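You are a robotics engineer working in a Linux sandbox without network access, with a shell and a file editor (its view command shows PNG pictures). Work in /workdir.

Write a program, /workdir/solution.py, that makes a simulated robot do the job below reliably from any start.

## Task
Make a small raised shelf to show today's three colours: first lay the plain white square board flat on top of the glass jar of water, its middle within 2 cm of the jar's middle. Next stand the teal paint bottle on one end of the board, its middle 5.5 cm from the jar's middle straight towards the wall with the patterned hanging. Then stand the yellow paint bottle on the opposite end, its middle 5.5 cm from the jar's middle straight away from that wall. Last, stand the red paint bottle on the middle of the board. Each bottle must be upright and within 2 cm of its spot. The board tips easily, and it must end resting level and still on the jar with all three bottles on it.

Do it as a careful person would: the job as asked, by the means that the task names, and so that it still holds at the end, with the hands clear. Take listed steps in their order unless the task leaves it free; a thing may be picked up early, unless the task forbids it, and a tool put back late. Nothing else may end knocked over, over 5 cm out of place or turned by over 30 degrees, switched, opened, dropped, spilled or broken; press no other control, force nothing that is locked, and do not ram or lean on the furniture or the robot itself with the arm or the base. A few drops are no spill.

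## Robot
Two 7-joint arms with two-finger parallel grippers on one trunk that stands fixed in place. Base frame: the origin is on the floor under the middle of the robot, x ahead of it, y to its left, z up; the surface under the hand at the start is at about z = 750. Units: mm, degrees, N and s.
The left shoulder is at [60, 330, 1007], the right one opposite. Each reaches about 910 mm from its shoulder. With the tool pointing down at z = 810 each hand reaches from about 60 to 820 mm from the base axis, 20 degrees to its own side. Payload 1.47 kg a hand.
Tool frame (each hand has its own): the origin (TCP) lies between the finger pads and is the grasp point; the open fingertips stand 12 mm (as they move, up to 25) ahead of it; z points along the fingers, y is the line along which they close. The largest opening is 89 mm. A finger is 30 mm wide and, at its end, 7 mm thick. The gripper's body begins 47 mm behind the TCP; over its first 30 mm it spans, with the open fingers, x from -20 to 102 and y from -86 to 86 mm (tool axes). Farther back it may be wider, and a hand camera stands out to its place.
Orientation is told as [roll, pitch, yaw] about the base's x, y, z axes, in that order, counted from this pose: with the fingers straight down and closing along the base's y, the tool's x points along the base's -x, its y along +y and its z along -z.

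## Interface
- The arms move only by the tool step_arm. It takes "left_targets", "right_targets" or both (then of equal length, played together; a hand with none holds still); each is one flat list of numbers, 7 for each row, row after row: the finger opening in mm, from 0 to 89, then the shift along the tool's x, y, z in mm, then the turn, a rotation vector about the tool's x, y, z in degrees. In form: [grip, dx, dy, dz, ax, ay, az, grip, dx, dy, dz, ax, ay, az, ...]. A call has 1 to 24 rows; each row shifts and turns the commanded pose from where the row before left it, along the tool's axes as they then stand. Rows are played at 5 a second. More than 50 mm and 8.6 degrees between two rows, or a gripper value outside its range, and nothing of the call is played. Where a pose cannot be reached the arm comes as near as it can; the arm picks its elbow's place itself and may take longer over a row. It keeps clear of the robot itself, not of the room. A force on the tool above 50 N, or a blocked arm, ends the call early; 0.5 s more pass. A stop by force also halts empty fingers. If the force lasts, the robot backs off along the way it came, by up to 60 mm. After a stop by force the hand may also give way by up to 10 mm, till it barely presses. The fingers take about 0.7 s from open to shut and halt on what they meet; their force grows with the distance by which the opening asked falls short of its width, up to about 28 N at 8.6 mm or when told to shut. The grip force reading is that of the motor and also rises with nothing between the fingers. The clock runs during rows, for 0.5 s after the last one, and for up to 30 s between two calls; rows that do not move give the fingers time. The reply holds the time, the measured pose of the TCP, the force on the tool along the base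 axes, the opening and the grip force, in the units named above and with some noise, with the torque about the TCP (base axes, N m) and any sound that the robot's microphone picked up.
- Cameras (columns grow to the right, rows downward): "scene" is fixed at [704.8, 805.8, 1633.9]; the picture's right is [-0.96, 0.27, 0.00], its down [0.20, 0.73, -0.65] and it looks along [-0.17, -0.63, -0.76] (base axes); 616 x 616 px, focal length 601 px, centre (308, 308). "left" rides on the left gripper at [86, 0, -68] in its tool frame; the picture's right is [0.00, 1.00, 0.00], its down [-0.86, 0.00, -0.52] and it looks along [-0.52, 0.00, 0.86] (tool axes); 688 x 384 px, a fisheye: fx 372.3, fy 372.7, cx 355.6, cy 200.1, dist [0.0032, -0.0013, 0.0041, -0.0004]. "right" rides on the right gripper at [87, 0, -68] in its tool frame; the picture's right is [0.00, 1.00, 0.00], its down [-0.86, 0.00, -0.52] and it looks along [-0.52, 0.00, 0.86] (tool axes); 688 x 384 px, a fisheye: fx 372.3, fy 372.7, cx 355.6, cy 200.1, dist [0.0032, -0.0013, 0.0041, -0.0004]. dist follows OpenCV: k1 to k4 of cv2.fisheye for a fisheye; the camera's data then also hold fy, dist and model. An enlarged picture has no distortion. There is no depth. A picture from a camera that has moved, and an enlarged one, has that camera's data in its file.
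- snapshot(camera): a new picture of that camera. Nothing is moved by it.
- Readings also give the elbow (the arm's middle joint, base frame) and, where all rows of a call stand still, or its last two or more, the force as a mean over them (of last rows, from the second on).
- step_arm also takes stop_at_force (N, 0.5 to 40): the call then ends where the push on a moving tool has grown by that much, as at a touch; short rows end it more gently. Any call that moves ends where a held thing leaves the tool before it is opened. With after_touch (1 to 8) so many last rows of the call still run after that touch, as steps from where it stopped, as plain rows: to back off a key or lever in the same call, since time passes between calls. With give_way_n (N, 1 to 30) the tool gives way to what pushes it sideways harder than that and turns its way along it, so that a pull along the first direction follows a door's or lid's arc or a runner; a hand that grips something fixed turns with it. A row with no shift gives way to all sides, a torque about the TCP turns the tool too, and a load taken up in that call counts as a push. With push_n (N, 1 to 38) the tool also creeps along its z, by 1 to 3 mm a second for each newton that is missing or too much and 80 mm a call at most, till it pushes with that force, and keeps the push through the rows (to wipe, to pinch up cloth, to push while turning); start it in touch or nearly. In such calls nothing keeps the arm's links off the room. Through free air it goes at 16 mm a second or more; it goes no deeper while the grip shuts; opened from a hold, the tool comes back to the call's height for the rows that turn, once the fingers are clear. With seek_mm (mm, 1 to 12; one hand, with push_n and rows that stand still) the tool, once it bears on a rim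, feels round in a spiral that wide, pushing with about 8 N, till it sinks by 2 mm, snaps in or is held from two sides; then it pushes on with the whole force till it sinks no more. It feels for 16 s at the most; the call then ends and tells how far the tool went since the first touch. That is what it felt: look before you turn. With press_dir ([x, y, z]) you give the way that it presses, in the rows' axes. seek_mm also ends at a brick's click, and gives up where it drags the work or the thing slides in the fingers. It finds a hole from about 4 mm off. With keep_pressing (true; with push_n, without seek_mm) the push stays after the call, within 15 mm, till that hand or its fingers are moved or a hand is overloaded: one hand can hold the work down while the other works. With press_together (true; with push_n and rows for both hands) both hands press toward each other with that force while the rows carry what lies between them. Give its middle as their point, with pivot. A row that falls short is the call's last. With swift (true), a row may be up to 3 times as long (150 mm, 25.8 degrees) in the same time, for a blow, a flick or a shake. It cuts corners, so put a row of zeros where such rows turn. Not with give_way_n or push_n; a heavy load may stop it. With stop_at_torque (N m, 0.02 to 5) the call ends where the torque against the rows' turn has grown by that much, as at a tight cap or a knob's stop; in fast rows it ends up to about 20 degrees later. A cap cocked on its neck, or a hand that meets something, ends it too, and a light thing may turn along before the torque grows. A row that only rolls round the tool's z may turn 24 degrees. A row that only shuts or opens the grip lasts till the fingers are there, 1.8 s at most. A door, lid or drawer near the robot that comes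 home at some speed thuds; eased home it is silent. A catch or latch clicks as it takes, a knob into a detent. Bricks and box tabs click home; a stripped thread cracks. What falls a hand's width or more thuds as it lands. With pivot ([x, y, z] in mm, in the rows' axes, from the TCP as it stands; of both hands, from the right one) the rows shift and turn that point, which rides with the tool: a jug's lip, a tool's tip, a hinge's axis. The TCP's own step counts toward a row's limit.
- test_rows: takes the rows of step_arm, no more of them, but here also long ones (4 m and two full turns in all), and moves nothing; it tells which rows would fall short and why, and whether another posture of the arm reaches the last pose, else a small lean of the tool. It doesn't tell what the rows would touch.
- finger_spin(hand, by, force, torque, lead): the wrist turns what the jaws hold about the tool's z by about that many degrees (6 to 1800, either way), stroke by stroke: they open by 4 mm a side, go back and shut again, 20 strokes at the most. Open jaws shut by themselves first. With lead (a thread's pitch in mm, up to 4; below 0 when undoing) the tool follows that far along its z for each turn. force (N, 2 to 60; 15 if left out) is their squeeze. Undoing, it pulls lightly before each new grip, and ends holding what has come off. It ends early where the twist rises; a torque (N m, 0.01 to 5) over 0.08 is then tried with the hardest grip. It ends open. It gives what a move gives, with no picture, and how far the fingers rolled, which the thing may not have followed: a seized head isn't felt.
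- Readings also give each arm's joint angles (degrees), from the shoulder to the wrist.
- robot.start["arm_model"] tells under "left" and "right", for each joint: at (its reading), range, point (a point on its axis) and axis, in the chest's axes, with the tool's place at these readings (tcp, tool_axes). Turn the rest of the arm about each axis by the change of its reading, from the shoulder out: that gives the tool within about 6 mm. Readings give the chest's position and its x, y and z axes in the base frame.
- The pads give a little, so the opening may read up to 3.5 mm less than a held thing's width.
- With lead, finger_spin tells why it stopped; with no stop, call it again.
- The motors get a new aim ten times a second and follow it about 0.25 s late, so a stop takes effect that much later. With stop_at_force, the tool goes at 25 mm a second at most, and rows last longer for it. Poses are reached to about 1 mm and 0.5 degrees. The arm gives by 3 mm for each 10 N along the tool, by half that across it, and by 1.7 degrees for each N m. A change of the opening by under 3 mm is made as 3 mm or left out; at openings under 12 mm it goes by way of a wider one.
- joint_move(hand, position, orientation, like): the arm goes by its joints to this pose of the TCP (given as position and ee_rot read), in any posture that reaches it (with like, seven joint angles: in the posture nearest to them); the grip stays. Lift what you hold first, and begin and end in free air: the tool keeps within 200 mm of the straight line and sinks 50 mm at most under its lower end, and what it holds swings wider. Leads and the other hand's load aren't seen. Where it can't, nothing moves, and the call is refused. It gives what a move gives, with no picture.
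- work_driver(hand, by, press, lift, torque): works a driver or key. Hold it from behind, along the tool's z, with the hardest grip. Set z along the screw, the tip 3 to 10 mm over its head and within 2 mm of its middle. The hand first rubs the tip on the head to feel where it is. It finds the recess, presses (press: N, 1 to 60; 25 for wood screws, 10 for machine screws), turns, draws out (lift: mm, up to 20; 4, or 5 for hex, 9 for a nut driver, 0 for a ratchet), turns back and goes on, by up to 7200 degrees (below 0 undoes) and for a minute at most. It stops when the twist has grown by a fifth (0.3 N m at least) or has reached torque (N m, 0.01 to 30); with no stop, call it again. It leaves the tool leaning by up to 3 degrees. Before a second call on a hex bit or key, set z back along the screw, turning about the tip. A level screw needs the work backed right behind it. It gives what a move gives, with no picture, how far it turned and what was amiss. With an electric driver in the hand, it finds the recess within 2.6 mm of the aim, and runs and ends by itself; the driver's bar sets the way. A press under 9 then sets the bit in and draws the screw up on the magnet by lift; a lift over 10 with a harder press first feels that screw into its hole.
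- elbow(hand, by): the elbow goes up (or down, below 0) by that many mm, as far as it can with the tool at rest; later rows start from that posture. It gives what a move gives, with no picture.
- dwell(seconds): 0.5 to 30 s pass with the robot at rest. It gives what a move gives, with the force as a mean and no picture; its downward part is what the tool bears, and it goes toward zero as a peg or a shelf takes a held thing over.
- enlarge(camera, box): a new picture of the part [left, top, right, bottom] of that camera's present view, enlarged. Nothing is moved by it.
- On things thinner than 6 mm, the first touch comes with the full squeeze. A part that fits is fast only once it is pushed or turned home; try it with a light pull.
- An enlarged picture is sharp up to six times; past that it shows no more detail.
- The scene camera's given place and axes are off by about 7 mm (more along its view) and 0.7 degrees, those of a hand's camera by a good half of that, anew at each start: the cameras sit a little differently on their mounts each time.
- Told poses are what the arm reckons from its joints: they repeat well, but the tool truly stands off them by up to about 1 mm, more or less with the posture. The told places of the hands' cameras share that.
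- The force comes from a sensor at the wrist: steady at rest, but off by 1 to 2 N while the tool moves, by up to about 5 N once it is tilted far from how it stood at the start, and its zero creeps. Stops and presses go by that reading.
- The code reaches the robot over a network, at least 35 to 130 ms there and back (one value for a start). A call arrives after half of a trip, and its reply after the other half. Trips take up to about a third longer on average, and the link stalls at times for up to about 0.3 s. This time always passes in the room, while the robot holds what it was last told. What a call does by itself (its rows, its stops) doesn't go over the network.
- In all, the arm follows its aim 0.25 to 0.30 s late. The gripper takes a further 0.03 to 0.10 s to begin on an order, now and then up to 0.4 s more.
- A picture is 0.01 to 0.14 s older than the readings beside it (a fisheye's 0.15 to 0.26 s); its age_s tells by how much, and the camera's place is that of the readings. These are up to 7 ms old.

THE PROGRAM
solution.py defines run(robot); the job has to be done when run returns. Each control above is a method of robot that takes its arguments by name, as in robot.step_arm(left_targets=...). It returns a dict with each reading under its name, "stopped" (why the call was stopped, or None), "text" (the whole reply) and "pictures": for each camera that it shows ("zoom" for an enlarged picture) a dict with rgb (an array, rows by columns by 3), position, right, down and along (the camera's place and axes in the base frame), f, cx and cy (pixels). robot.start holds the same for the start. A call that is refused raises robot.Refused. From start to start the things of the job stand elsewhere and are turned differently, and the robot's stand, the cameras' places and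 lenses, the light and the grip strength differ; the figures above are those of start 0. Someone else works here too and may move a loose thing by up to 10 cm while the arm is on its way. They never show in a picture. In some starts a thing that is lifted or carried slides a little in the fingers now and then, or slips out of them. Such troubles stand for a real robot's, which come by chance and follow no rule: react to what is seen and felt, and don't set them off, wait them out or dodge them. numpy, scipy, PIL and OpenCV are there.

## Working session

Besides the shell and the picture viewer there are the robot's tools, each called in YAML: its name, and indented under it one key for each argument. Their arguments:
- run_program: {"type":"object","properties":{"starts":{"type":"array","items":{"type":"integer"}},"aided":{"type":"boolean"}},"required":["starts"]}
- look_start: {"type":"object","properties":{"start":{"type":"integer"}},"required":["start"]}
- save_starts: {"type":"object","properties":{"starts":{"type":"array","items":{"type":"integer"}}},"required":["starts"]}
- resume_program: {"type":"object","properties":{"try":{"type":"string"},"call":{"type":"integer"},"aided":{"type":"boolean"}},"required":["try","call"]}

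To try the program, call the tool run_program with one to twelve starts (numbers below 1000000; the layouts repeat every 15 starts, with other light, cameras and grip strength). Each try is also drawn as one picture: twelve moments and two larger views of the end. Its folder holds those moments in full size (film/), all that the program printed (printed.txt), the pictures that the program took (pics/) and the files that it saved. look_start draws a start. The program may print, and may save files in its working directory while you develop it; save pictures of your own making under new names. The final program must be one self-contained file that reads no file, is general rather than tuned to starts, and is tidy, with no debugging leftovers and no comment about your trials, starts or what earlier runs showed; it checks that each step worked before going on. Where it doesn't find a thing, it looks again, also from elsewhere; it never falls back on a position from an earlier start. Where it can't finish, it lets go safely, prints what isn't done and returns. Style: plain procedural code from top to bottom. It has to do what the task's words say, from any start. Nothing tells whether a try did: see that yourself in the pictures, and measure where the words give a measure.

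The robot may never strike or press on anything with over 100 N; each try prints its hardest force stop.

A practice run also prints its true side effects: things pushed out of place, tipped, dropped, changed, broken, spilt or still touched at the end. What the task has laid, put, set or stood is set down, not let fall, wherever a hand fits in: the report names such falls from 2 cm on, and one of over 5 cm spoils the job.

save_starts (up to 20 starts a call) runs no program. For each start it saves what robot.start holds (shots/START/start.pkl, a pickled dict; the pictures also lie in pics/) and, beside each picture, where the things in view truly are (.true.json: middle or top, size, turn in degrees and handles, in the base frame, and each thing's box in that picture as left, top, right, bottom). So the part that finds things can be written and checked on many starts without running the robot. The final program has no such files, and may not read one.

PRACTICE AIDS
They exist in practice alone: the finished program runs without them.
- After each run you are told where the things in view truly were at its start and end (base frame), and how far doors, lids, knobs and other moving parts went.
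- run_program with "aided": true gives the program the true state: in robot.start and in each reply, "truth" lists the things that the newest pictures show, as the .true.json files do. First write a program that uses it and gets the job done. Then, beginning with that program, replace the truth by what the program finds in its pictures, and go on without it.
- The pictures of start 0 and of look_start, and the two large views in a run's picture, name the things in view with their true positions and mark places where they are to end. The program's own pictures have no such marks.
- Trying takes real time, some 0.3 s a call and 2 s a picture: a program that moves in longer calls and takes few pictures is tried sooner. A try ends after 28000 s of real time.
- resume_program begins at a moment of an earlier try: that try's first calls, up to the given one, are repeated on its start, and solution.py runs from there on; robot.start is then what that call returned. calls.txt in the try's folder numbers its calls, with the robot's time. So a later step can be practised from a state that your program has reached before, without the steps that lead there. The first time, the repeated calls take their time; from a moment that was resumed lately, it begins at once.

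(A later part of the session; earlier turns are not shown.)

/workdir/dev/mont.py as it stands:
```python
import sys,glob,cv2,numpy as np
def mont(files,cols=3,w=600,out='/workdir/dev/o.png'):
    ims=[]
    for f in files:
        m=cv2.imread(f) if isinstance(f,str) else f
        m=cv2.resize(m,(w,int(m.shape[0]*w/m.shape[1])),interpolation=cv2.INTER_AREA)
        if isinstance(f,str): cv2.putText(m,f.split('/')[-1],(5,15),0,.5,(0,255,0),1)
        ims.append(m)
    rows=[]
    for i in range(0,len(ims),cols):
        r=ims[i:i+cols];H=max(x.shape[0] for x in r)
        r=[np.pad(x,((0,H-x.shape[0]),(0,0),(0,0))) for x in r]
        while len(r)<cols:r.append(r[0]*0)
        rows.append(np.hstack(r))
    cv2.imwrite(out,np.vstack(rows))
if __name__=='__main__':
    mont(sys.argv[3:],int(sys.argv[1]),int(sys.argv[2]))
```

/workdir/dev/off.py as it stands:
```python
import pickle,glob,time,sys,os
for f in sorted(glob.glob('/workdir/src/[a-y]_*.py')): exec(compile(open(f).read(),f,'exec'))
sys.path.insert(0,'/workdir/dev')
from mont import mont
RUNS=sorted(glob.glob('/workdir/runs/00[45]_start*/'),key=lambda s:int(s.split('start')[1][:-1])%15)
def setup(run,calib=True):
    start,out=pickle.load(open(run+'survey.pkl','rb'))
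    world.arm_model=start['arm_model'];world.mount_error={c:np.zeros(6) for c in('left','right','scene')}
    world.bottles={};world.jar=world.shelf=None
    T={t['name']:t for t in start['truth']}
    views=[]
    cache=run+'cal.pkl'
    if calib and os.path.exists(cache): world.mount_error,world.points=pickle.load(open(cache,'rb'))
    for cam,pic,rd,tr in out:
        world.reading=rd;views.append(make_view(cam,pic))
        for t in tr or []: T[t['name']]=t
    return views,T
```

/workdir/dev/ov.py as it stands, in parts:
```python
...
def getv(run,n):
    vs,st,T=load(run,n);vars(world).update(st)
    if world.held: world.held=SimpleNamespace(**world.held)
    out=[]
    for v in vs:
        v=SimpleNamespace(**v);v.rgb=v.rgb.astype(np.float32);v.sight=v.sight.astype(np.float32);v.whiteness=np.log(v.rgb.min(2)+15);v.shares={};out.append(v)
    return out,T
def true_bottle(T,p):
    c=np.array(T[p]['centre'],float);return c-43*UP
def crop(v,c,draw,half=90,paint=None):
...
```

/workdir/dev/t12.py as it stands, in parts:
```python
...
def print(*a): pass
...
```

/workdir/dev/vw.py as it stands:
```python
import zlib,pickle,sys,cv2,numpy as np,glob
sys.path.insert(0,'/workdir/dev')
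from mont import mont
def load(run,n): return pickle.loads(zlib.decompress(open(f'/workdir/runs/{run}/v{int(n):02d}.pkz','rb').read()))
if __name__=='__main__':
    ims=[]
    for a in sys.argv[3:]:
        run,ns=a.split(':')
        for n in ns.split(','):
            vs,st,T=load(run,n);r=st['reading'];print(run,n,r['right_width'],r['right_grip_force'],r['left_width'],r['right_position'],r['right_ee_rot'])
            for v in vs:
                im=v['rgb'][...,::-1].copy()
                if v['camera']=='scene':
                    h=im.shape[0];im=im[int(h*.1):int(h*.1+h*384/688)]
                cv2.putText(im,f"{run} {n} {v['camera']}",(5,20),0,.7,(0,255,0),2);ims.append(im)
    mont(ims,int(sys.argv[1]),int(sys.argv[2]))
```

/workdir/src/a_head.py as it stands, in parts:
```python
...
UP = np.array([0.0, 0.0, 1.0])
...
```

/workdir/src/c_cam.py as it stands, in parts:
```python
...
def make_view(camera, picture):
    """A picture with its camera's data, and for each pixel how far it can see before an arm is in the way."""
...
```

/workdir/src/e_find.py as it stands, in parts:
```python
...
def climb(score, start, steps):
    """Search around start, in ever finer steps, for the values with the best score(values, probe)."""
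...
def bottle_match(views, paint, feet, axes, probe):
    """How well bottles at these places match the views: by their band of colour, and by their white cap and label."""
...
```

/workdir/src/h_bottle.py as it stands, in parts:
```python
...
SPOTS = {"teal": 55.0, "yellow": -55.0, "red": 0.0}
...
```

View /workdir/runs/009_start3/film.png

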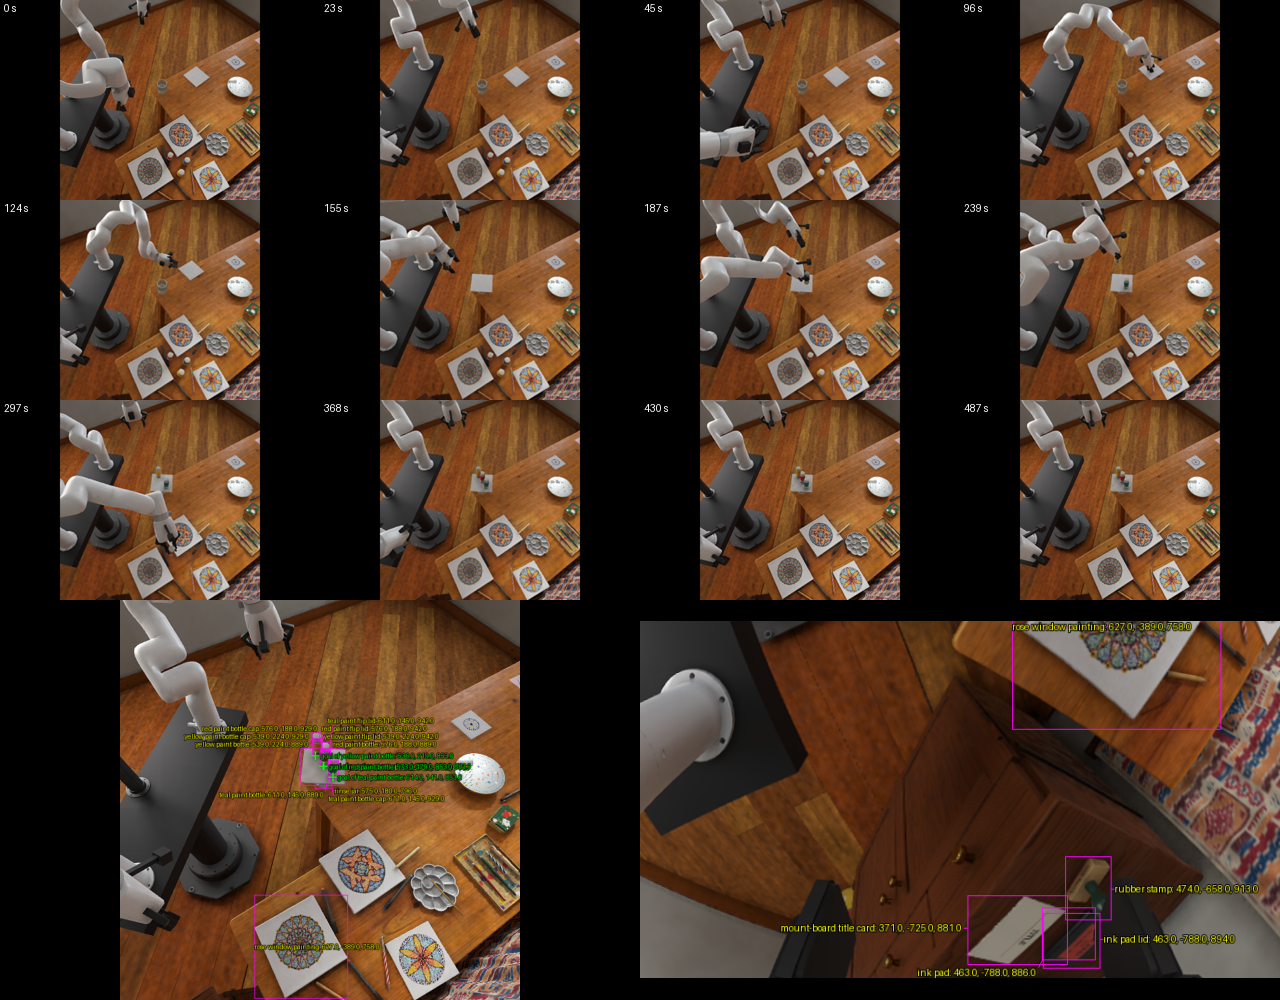

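```bash
cd /workdir && python3 dev/vw.py 3 520 009_start3:13,14 009_start2:10,14 && ls runs/009_start2/pics | tail -30 | tr '\n' ' '; cat dev/ov.py
```

```text
009_start3 13 30.5 27.9 88.8 [564.3, 174.6, 924.6] [-0.2, 56.1, -131.8]
009_start3 14 43.7 0.0 88.8 [534.6, 140.3, 1015.0] [0.1, 57.6, -131.6]
009_start2 10 30.8 27.7 88.7 [513.5, 177.7, 914.9] [0.0, 40.7, -170.2]
009_start2 14 42.8 0.1 88.7 [562.6, 116.5, 1065.5] [0.0, 24.7, -74.3]
167_left.json 167_left.png 168_right.json 168_right.png 174_zoom.json 174_zoom.png 175_left.json 175_left.png 176_right.json 176_right.png 185_right.json 185_right.png 196_zoom.json 196_zoom.png 197_left.json 197_left.png 198_right.json 198_right.png 201_zoom.json 201_zoom.png 202_left.json 202_left.png 203_right.json 203_right.png 210_zoom.json 210_zoom.png 211_left.json 211_left.png 212_right.json 212_right.png exec(open('/workdir/dev/off.py').read())
np.set_printoptions(precision=1,suppress=True,linewidth=200)
from vw import load
import builtins
def print(*a): pass
def getv(run,n):
    vs,st,T=load(run,n);vars(world).update(st)
    if world.held: world.held=SimpleNamespace(**world.held)
    out=[]
    for v in vs:
        v=SimpleNamespace(**v);v.rgb=v.rgb.astype(np.float32);v.sight=v.sight.astype(np.float32);v.whiteness=np.log(v.rgb.min(2)+15);v.shares={};out.append(v)
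    return out,T
def true_bottle(T,p):
    c=np.array(T[p]['centre'],float);return c-43*UP
def crop(v,c,draw,half=90,paint=None):
    p=pixels_of(v,c[None])[0];r=int(half*v.focal[0]/np.linalg.norm(c-v.eye));k=240/r
    M=np.array([[k,0,240-k*p[0]],[0,k,240-k*p[1]]])
    src=v.rgb*np.where(v.sight>3000,1,.6)[...,None]
    im=cv2.warpAffine(src.astype(np.uint8),M,(480,480))[...,::-1].copy()
    if paint:
        sh=cv2.warpAffine(paint_share(v,paint),M,(480,480));cs,_=cv2.findContours((sh>.5).astype(np.uint8),cv2.RETR_LIST,cv2.CHAIN_APPROX_NONE);cv2.drawContours(im,cs,-1,(255,0,255),1)
    for (f,a),col in draw:
        for o in ((BOTTLE_RADIUS,35,72,False),(14,74,98,True),(BOTTLE_RADIUS,0,4,False)):
            for q in pixels_of(v,cylinder_outline(v,f[None],a[None],*o)[0][0]): cv2.circle(im,tuple((M@[*q,1]).round().astype(int).tolist()),1,col,-1)
    cv2.putText(im,v.camera,(5,15),0,.5,(0,255,0),1)
    return im
```

View /workdir/dev/o.png

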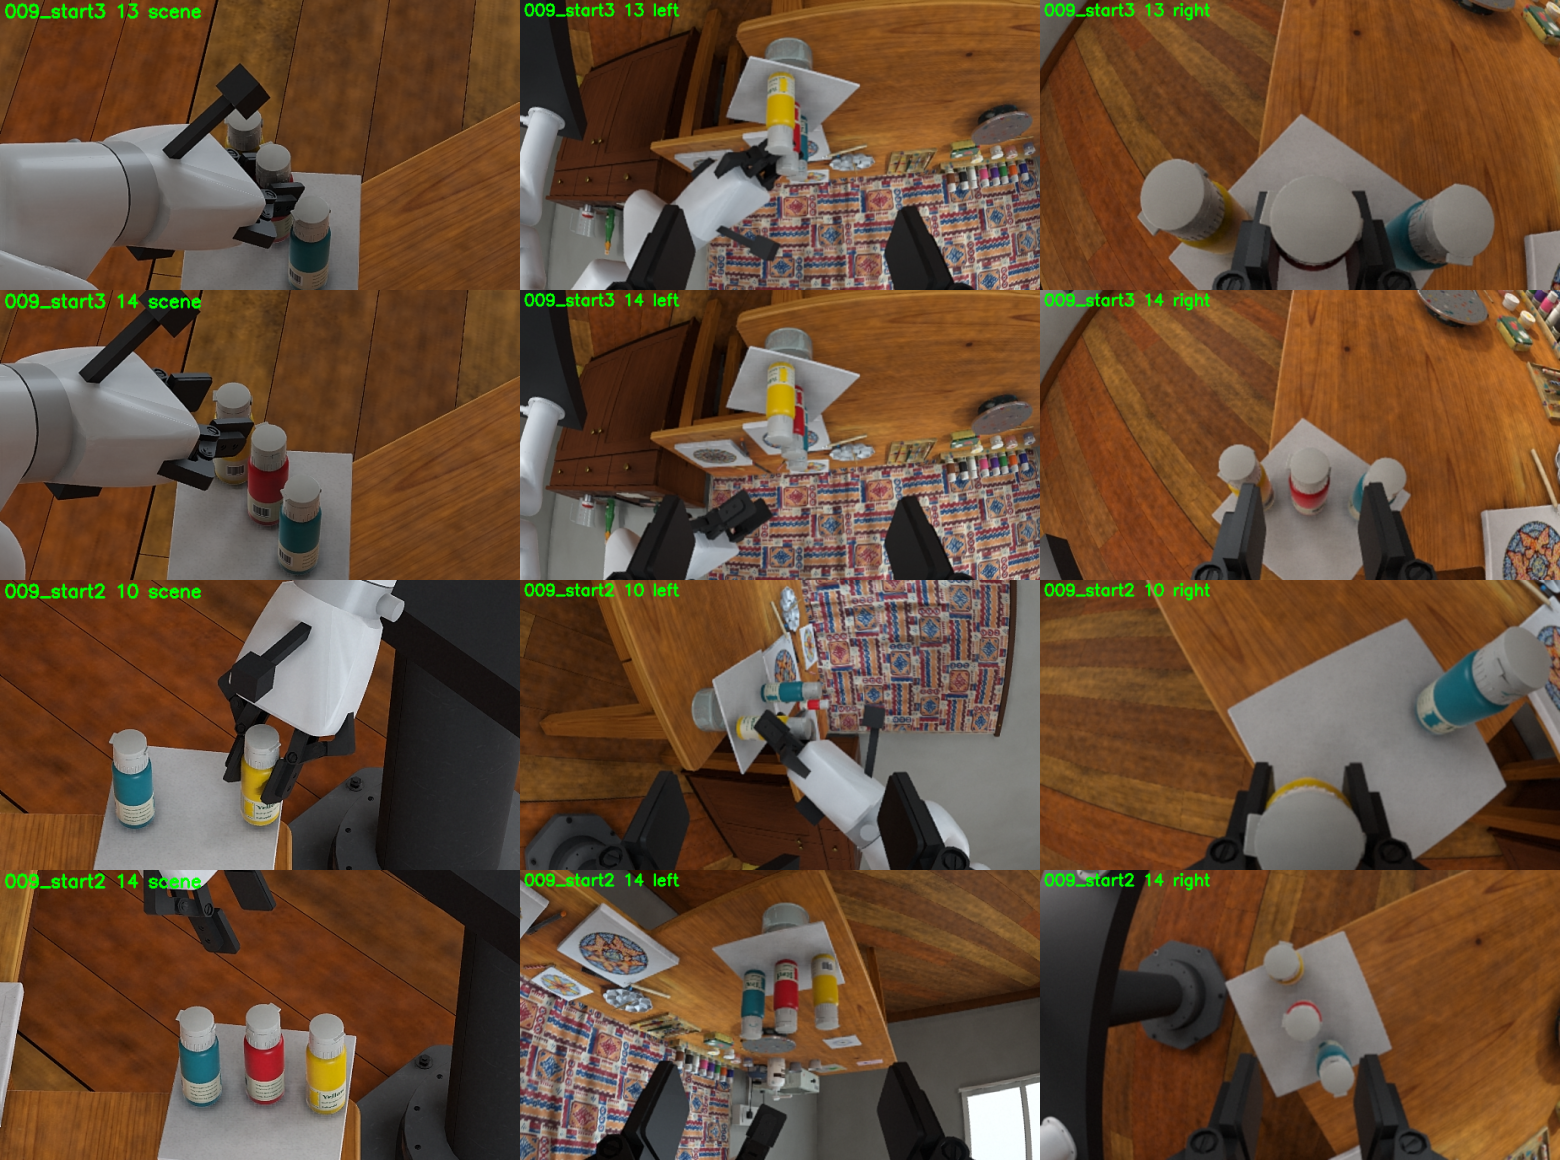

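```bash
cd /workdir && ls runs/009_start2/pics/*_right.png | tr '\n' ' '; cat dev/mont.py; python3 - <<'EOF'
import cv2,glob,sys
sys.path.insert(0,'/workdir/dev')
from mont import mont
fs=[]
for s in (1,2,3):
    allf=sorted(glob.glob(f'/workdir/runs/009_start{s}/pics/*.png'))
    for i,f in enumerate(allf):
        n=int(f.split('/')[-1][:3])
        if f.endswith('right.png') and 95<n<200 and not allf[i-1].endswith('left.png') and int(allf[i-1].split('/')[-1][:3])<n-1: fs.append(f)
print(fs)
mont([cv2.imread(f) for f in fs],3,520)
EOF
```

```text
runs/009_start2/pics/000_right.png runs/009_start2/pics/029_right.png runs/009_start2/pics/032_right.png runs/009_start2/pics/036_right.png runs/009_start2/pics/040_right.png runs/009_start2/pics/043_right.png runs/009_start2/pics/047_right.png runs/009_start2/pics/093_right.png runs/009_start2/pics/105_right.png runs/009_start2/pics/113_right.png runs/009_start2/pics/127_right.png runs/009_start2/pics/133_right.png runs/009_start2/pics/142_right.png runs/009_start2/pics/150_right.png runs/009_start2/pics/162_right.png runs/009_start2/pics/168_right.png runs/009_start2/pics/176_right.png runs/009_start2/pics/185_right.png runs/009_start2/pics/198_right.png runs/009_start2/pics/203_right.png runs/009_start2/pics/212_right.png import sys,glob,cv2,numpy as np
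def mont(files,cols=3,w=600,out='/workdir/dev/o.png'):
    ims=[]
    for f in files:
        m=cv2.imread(f) if isinstance(f,str) else f
        m=cv2.resize(m,(w,int(m.shape[0]*w/m.shape[1])),interpolation=cv2.INTER_AREA)
        if isinstance(f,str): cv2.putText(m,f.split('/')[-1],(5,15),0,.5,(0,255,0),1)
        ims.append(m)
    rows=[]
    for i in range(0,len(ims),cols):
        r=ims[i:i+cols];H=max(x.shape[0] for x in r)
        r=[np.pad(x,((0,H-x.shape[0]),(0,0),(0,0))) for x in r]
        while len(r)<cols:r.append(r[0]*0)
        rows.append(np.hstack(r))
    cv2.imwrite(out,np.vstack(rows))
if __name__=='__main__':
    mont(sys.argv[3:],int(sys.argv[1]),int(sys.argv[2]))
['/workdir/runs/009_start1/pics/113_right.png', '/workdir/runs/009_start1/pics/150_right.png', '/workdir/runs/009_start1/pics/185_right.png', '/workdir/runs/009_start2/pics/113_right.png', '/workdir/runs/009_start2/pics/150_right.png', '/workdir/runs/009_start2/pics/185_right.png', '/workdir/runs/009_start3/pics/114_right.png', '/workdir/runs/009_start3/pics/151_right.png', '/workdir/runs/009_start3/pics/186_right.png']
```

View /workdir/dev/o.png

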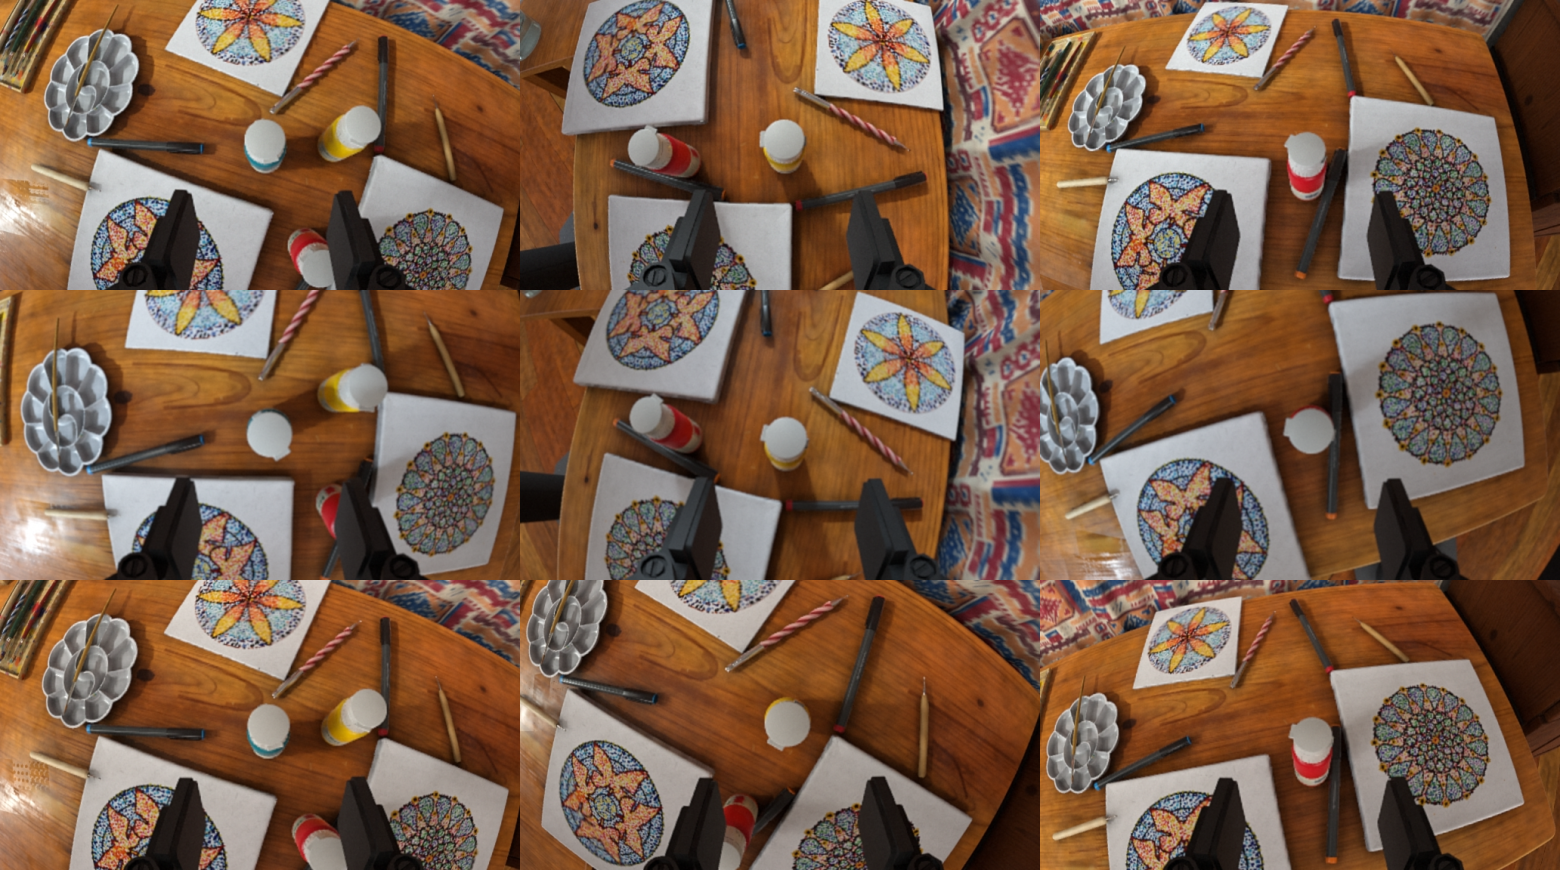

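```bash
cd /workdir && python3 - <<'EOF'
import json,glob
f=sorted(glob.glob('shots/*/pics/*right.true.json'))
seen=set()
for g in f:
    for t in json.load(open(g)) if isinstance(json.load(open(g)),list) else json.load(open(g)).get('things',[]):
        if ('red paint' in t['name']) and t['name'] not in seen: seen.add(t['name']);print(t)
EOF
cat > dev/t13.py <<'EOF'
exec(open('/workdir/dev/ov.py').read())
import json
def picview(run,name,n):
    vs,T=getv(run,n)
    d=json.load(open(f'/workdir/runs/{run}/pics/{name}.json'))
    d['rgb']=cv2.imread(f'/workdir/runs/{run}/pics/{name}.png')[...,::-1]
    return d
d=picview('009_start2','185_right',11);builtins.print({k:v for k,v in d.items() if k!='rgb'})
EOF
python3 dev/t13.py
```

```text
{'name': 'red paint bottle', 'centre': [688.0, -324.0, 793.0], 'size': [33.0, 33.0, 86.0], 'yaw': 111.0, 'tilt': 0, 'foot_top_z': [750.0, 836.0], 'box': [319, 233, 352, 290]}
{'name': 'red paint flip lid', 'centre': [688.0, -323.0, 845.0], 'handles': [[702.0, -318.0, 847.0]], 'moves': 'turns', 'axis': [0.35, -0.94, 0.0], 'pivot': [674.0, -329.0, 842.0], 'now': -0.0, 'shut_open': [0.0, 150.0], 'box': [320, 290, 349, 318]}
{'name': 'red paint bottle cap', 'centre': [688.0, -324.0, 832.0], 'size': [28.0, 28.0, 19.0], 'yaw': 111.0, 'tilt': 0, 'foot_top_z': [823.0, 842.0], 'box': [320, 279, 349, 299]}
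{'position': [696.0, -334.7, 1018.1], 'right': [-0.8611, -0.5085, -0.0006], 'down': [-0.5054, 0.8559, 0.1101], 'along': [-0.0554, 0.0951, -0.994], 'f': 372.3, 'cx': 355.6, 'cy': 200.1, 'fy': 372.7, 'dist': [0.0032, -0.0013, 0.0041, -0.0004], 'model': 'fisheye', 'age_s': 0.194}
```

```bash
cd /workdir && cat > dev/t13.py <<'EOF'
exec(open('/workdir/dev/ov.py').read())
import json
def picview(run,name,n):
    vs,T=getv(run,n)
    d=json.load(open(f'/workdir/runs/{run}/pics/{name}.json'))
    d['rgb']=cv2.imread(f'/workdir/runs/{run}/pics/{name}.png')[...,::-1]
    v=make_view('right',d);v.sight[1:-1,1:-1]=5000
    return v,T
ims=[]
for R in (13.5,14.3):
  src=open('/workdir/src/e_find.py').read().replace('13.5',str(R));exec(src)
  for run,names in (('009_start1',(113,150,185)),('009_start2',(113,150,185)),('009_start3',(114,151,186))):
    for p,nm in zip(SPOTS,names):
        v,T=picview(run,f'{nm}_right',5);f=true_bottle(T,p)
        out=[]
        for s in ((2,2,0),(-2,3,0),(0,-3,0)):
            def score(shifts, probe): return sum(bottle_match([v], p, f+s + shifts, 0 * shifts + UP, probe))
            m,e=climb(score,np.zeros(3),(4,4,0));out.append((round(float(m),2),(e+s)[:2]))
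        builtins.print(R,run,p,out)
        if R>14: ims.append(crop(v,f+80*UP,[((f,UP),(0,255,0)),((f+e+s,UP),(0,0,255))],40,p))
mont(ims,5,300)
EOF
python3 dev/t13.py
```

```text
13.5 009_start1 teal [(0.97, array([-0.4,  0.6])), (0.97, array([-0.4,  0.6])), (0.97, array([-0.4,  0.6]))]
13.5 009_start1 yellow [(0.97, array([-1.2, -0.8])), (0.97, array([-1.2, -0.8])), (0.97, array([-1.2, -0.8]))]
13.5 009_start1 red [(1.48, array([0.4, 0. ])), (1.48, array([0.4, 0. ])), (1.48, array([0.4, 0. ]))]
13.5 009_start2 teal [(0.94, array([0.4, 0.4])), (0.94, array([0.4, 0.4])), (0.94, array([0.4, 0.4]))]
13.5 009_start2 yellow [(0.96, array([ 0. , -0.8])), (0.96, array([ 0. , -0.8])), (0.96, array([ 0. , -0.8]))]
13.5 009_start2 red [(0.89, array([-2.8, -5.2])), (0.89, array([-2.8, -5.2])), (0.89, array([-2.8, -5.2]))]
13.5 009_start3 teal [(0.95, array([-1.4, -0.8])), (0.95, array([-1.4, -0.8])), (0.95, array([-1.4, -0.8]))]
13.5 009_start3 yellow [(0.96, array([-1.4, -2.2])), (0.96, array([-1.4, -2.2])), (0.96, array([-1.4, -2.2]))]
13.5 009_start3 red [(1.56, array([-1.4, -0.6])), (1.56, array([-1.4, -0.6])), (1.56, array([-1.4, -0.6]))]
14.3 009_start1 teal [(0.95, array([0. , 1.4])), (0.95, array([0. , 1.4])), (0.95, array([0. , 1.4]))]
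14.3 009_start1 yellow [(0.99, array([-1.4,  0.6])), (0.99, array([-1.4,  0.6])), (0.99, array([-1.4,  0.6]))]
14.3 009_start1 red [(1.47, array([ 0.4, -0.4])), (1.47, array([ 0.4, -0.4])), (1.47, array([ 0.4, -0.4]))]
14.3 009_start2 teal [(0.98, array([0., 1.])), (0.98, array([0., 1.])), (0.98, array([0., 1.]))]
14.3 009_start2 yellow [(0.97, array([-0.2,  0.2])), (0.97, array([-0.2,  0.2])), (0.97, array([-0.2,  0.2]))]
14.3 009_start2 red [(0.9, array([-3.4, -5.2])), (0.5, array([0.4, 1. ])), (0.9, array([-3.4, -5.2]))]
14.3 009_start3 teal [(0.91, array([-1.6, -1.8])), (0.91, array([-1.6, -1.8])), (0.91, array([-1.6, -1.8]))]
14.3 009_start3 yellow [(1.0, array([-2.4, -2.4])), (1.0, array([-2.4, -2.4])), (1.0, array([-2.4, -2.4]))]
14.3 009_start3 red [(1.53, array([-1. , -1.4])), (1.53, array([-1. , -1.4])), (1.53, array([-1. , -1.4]))]
```

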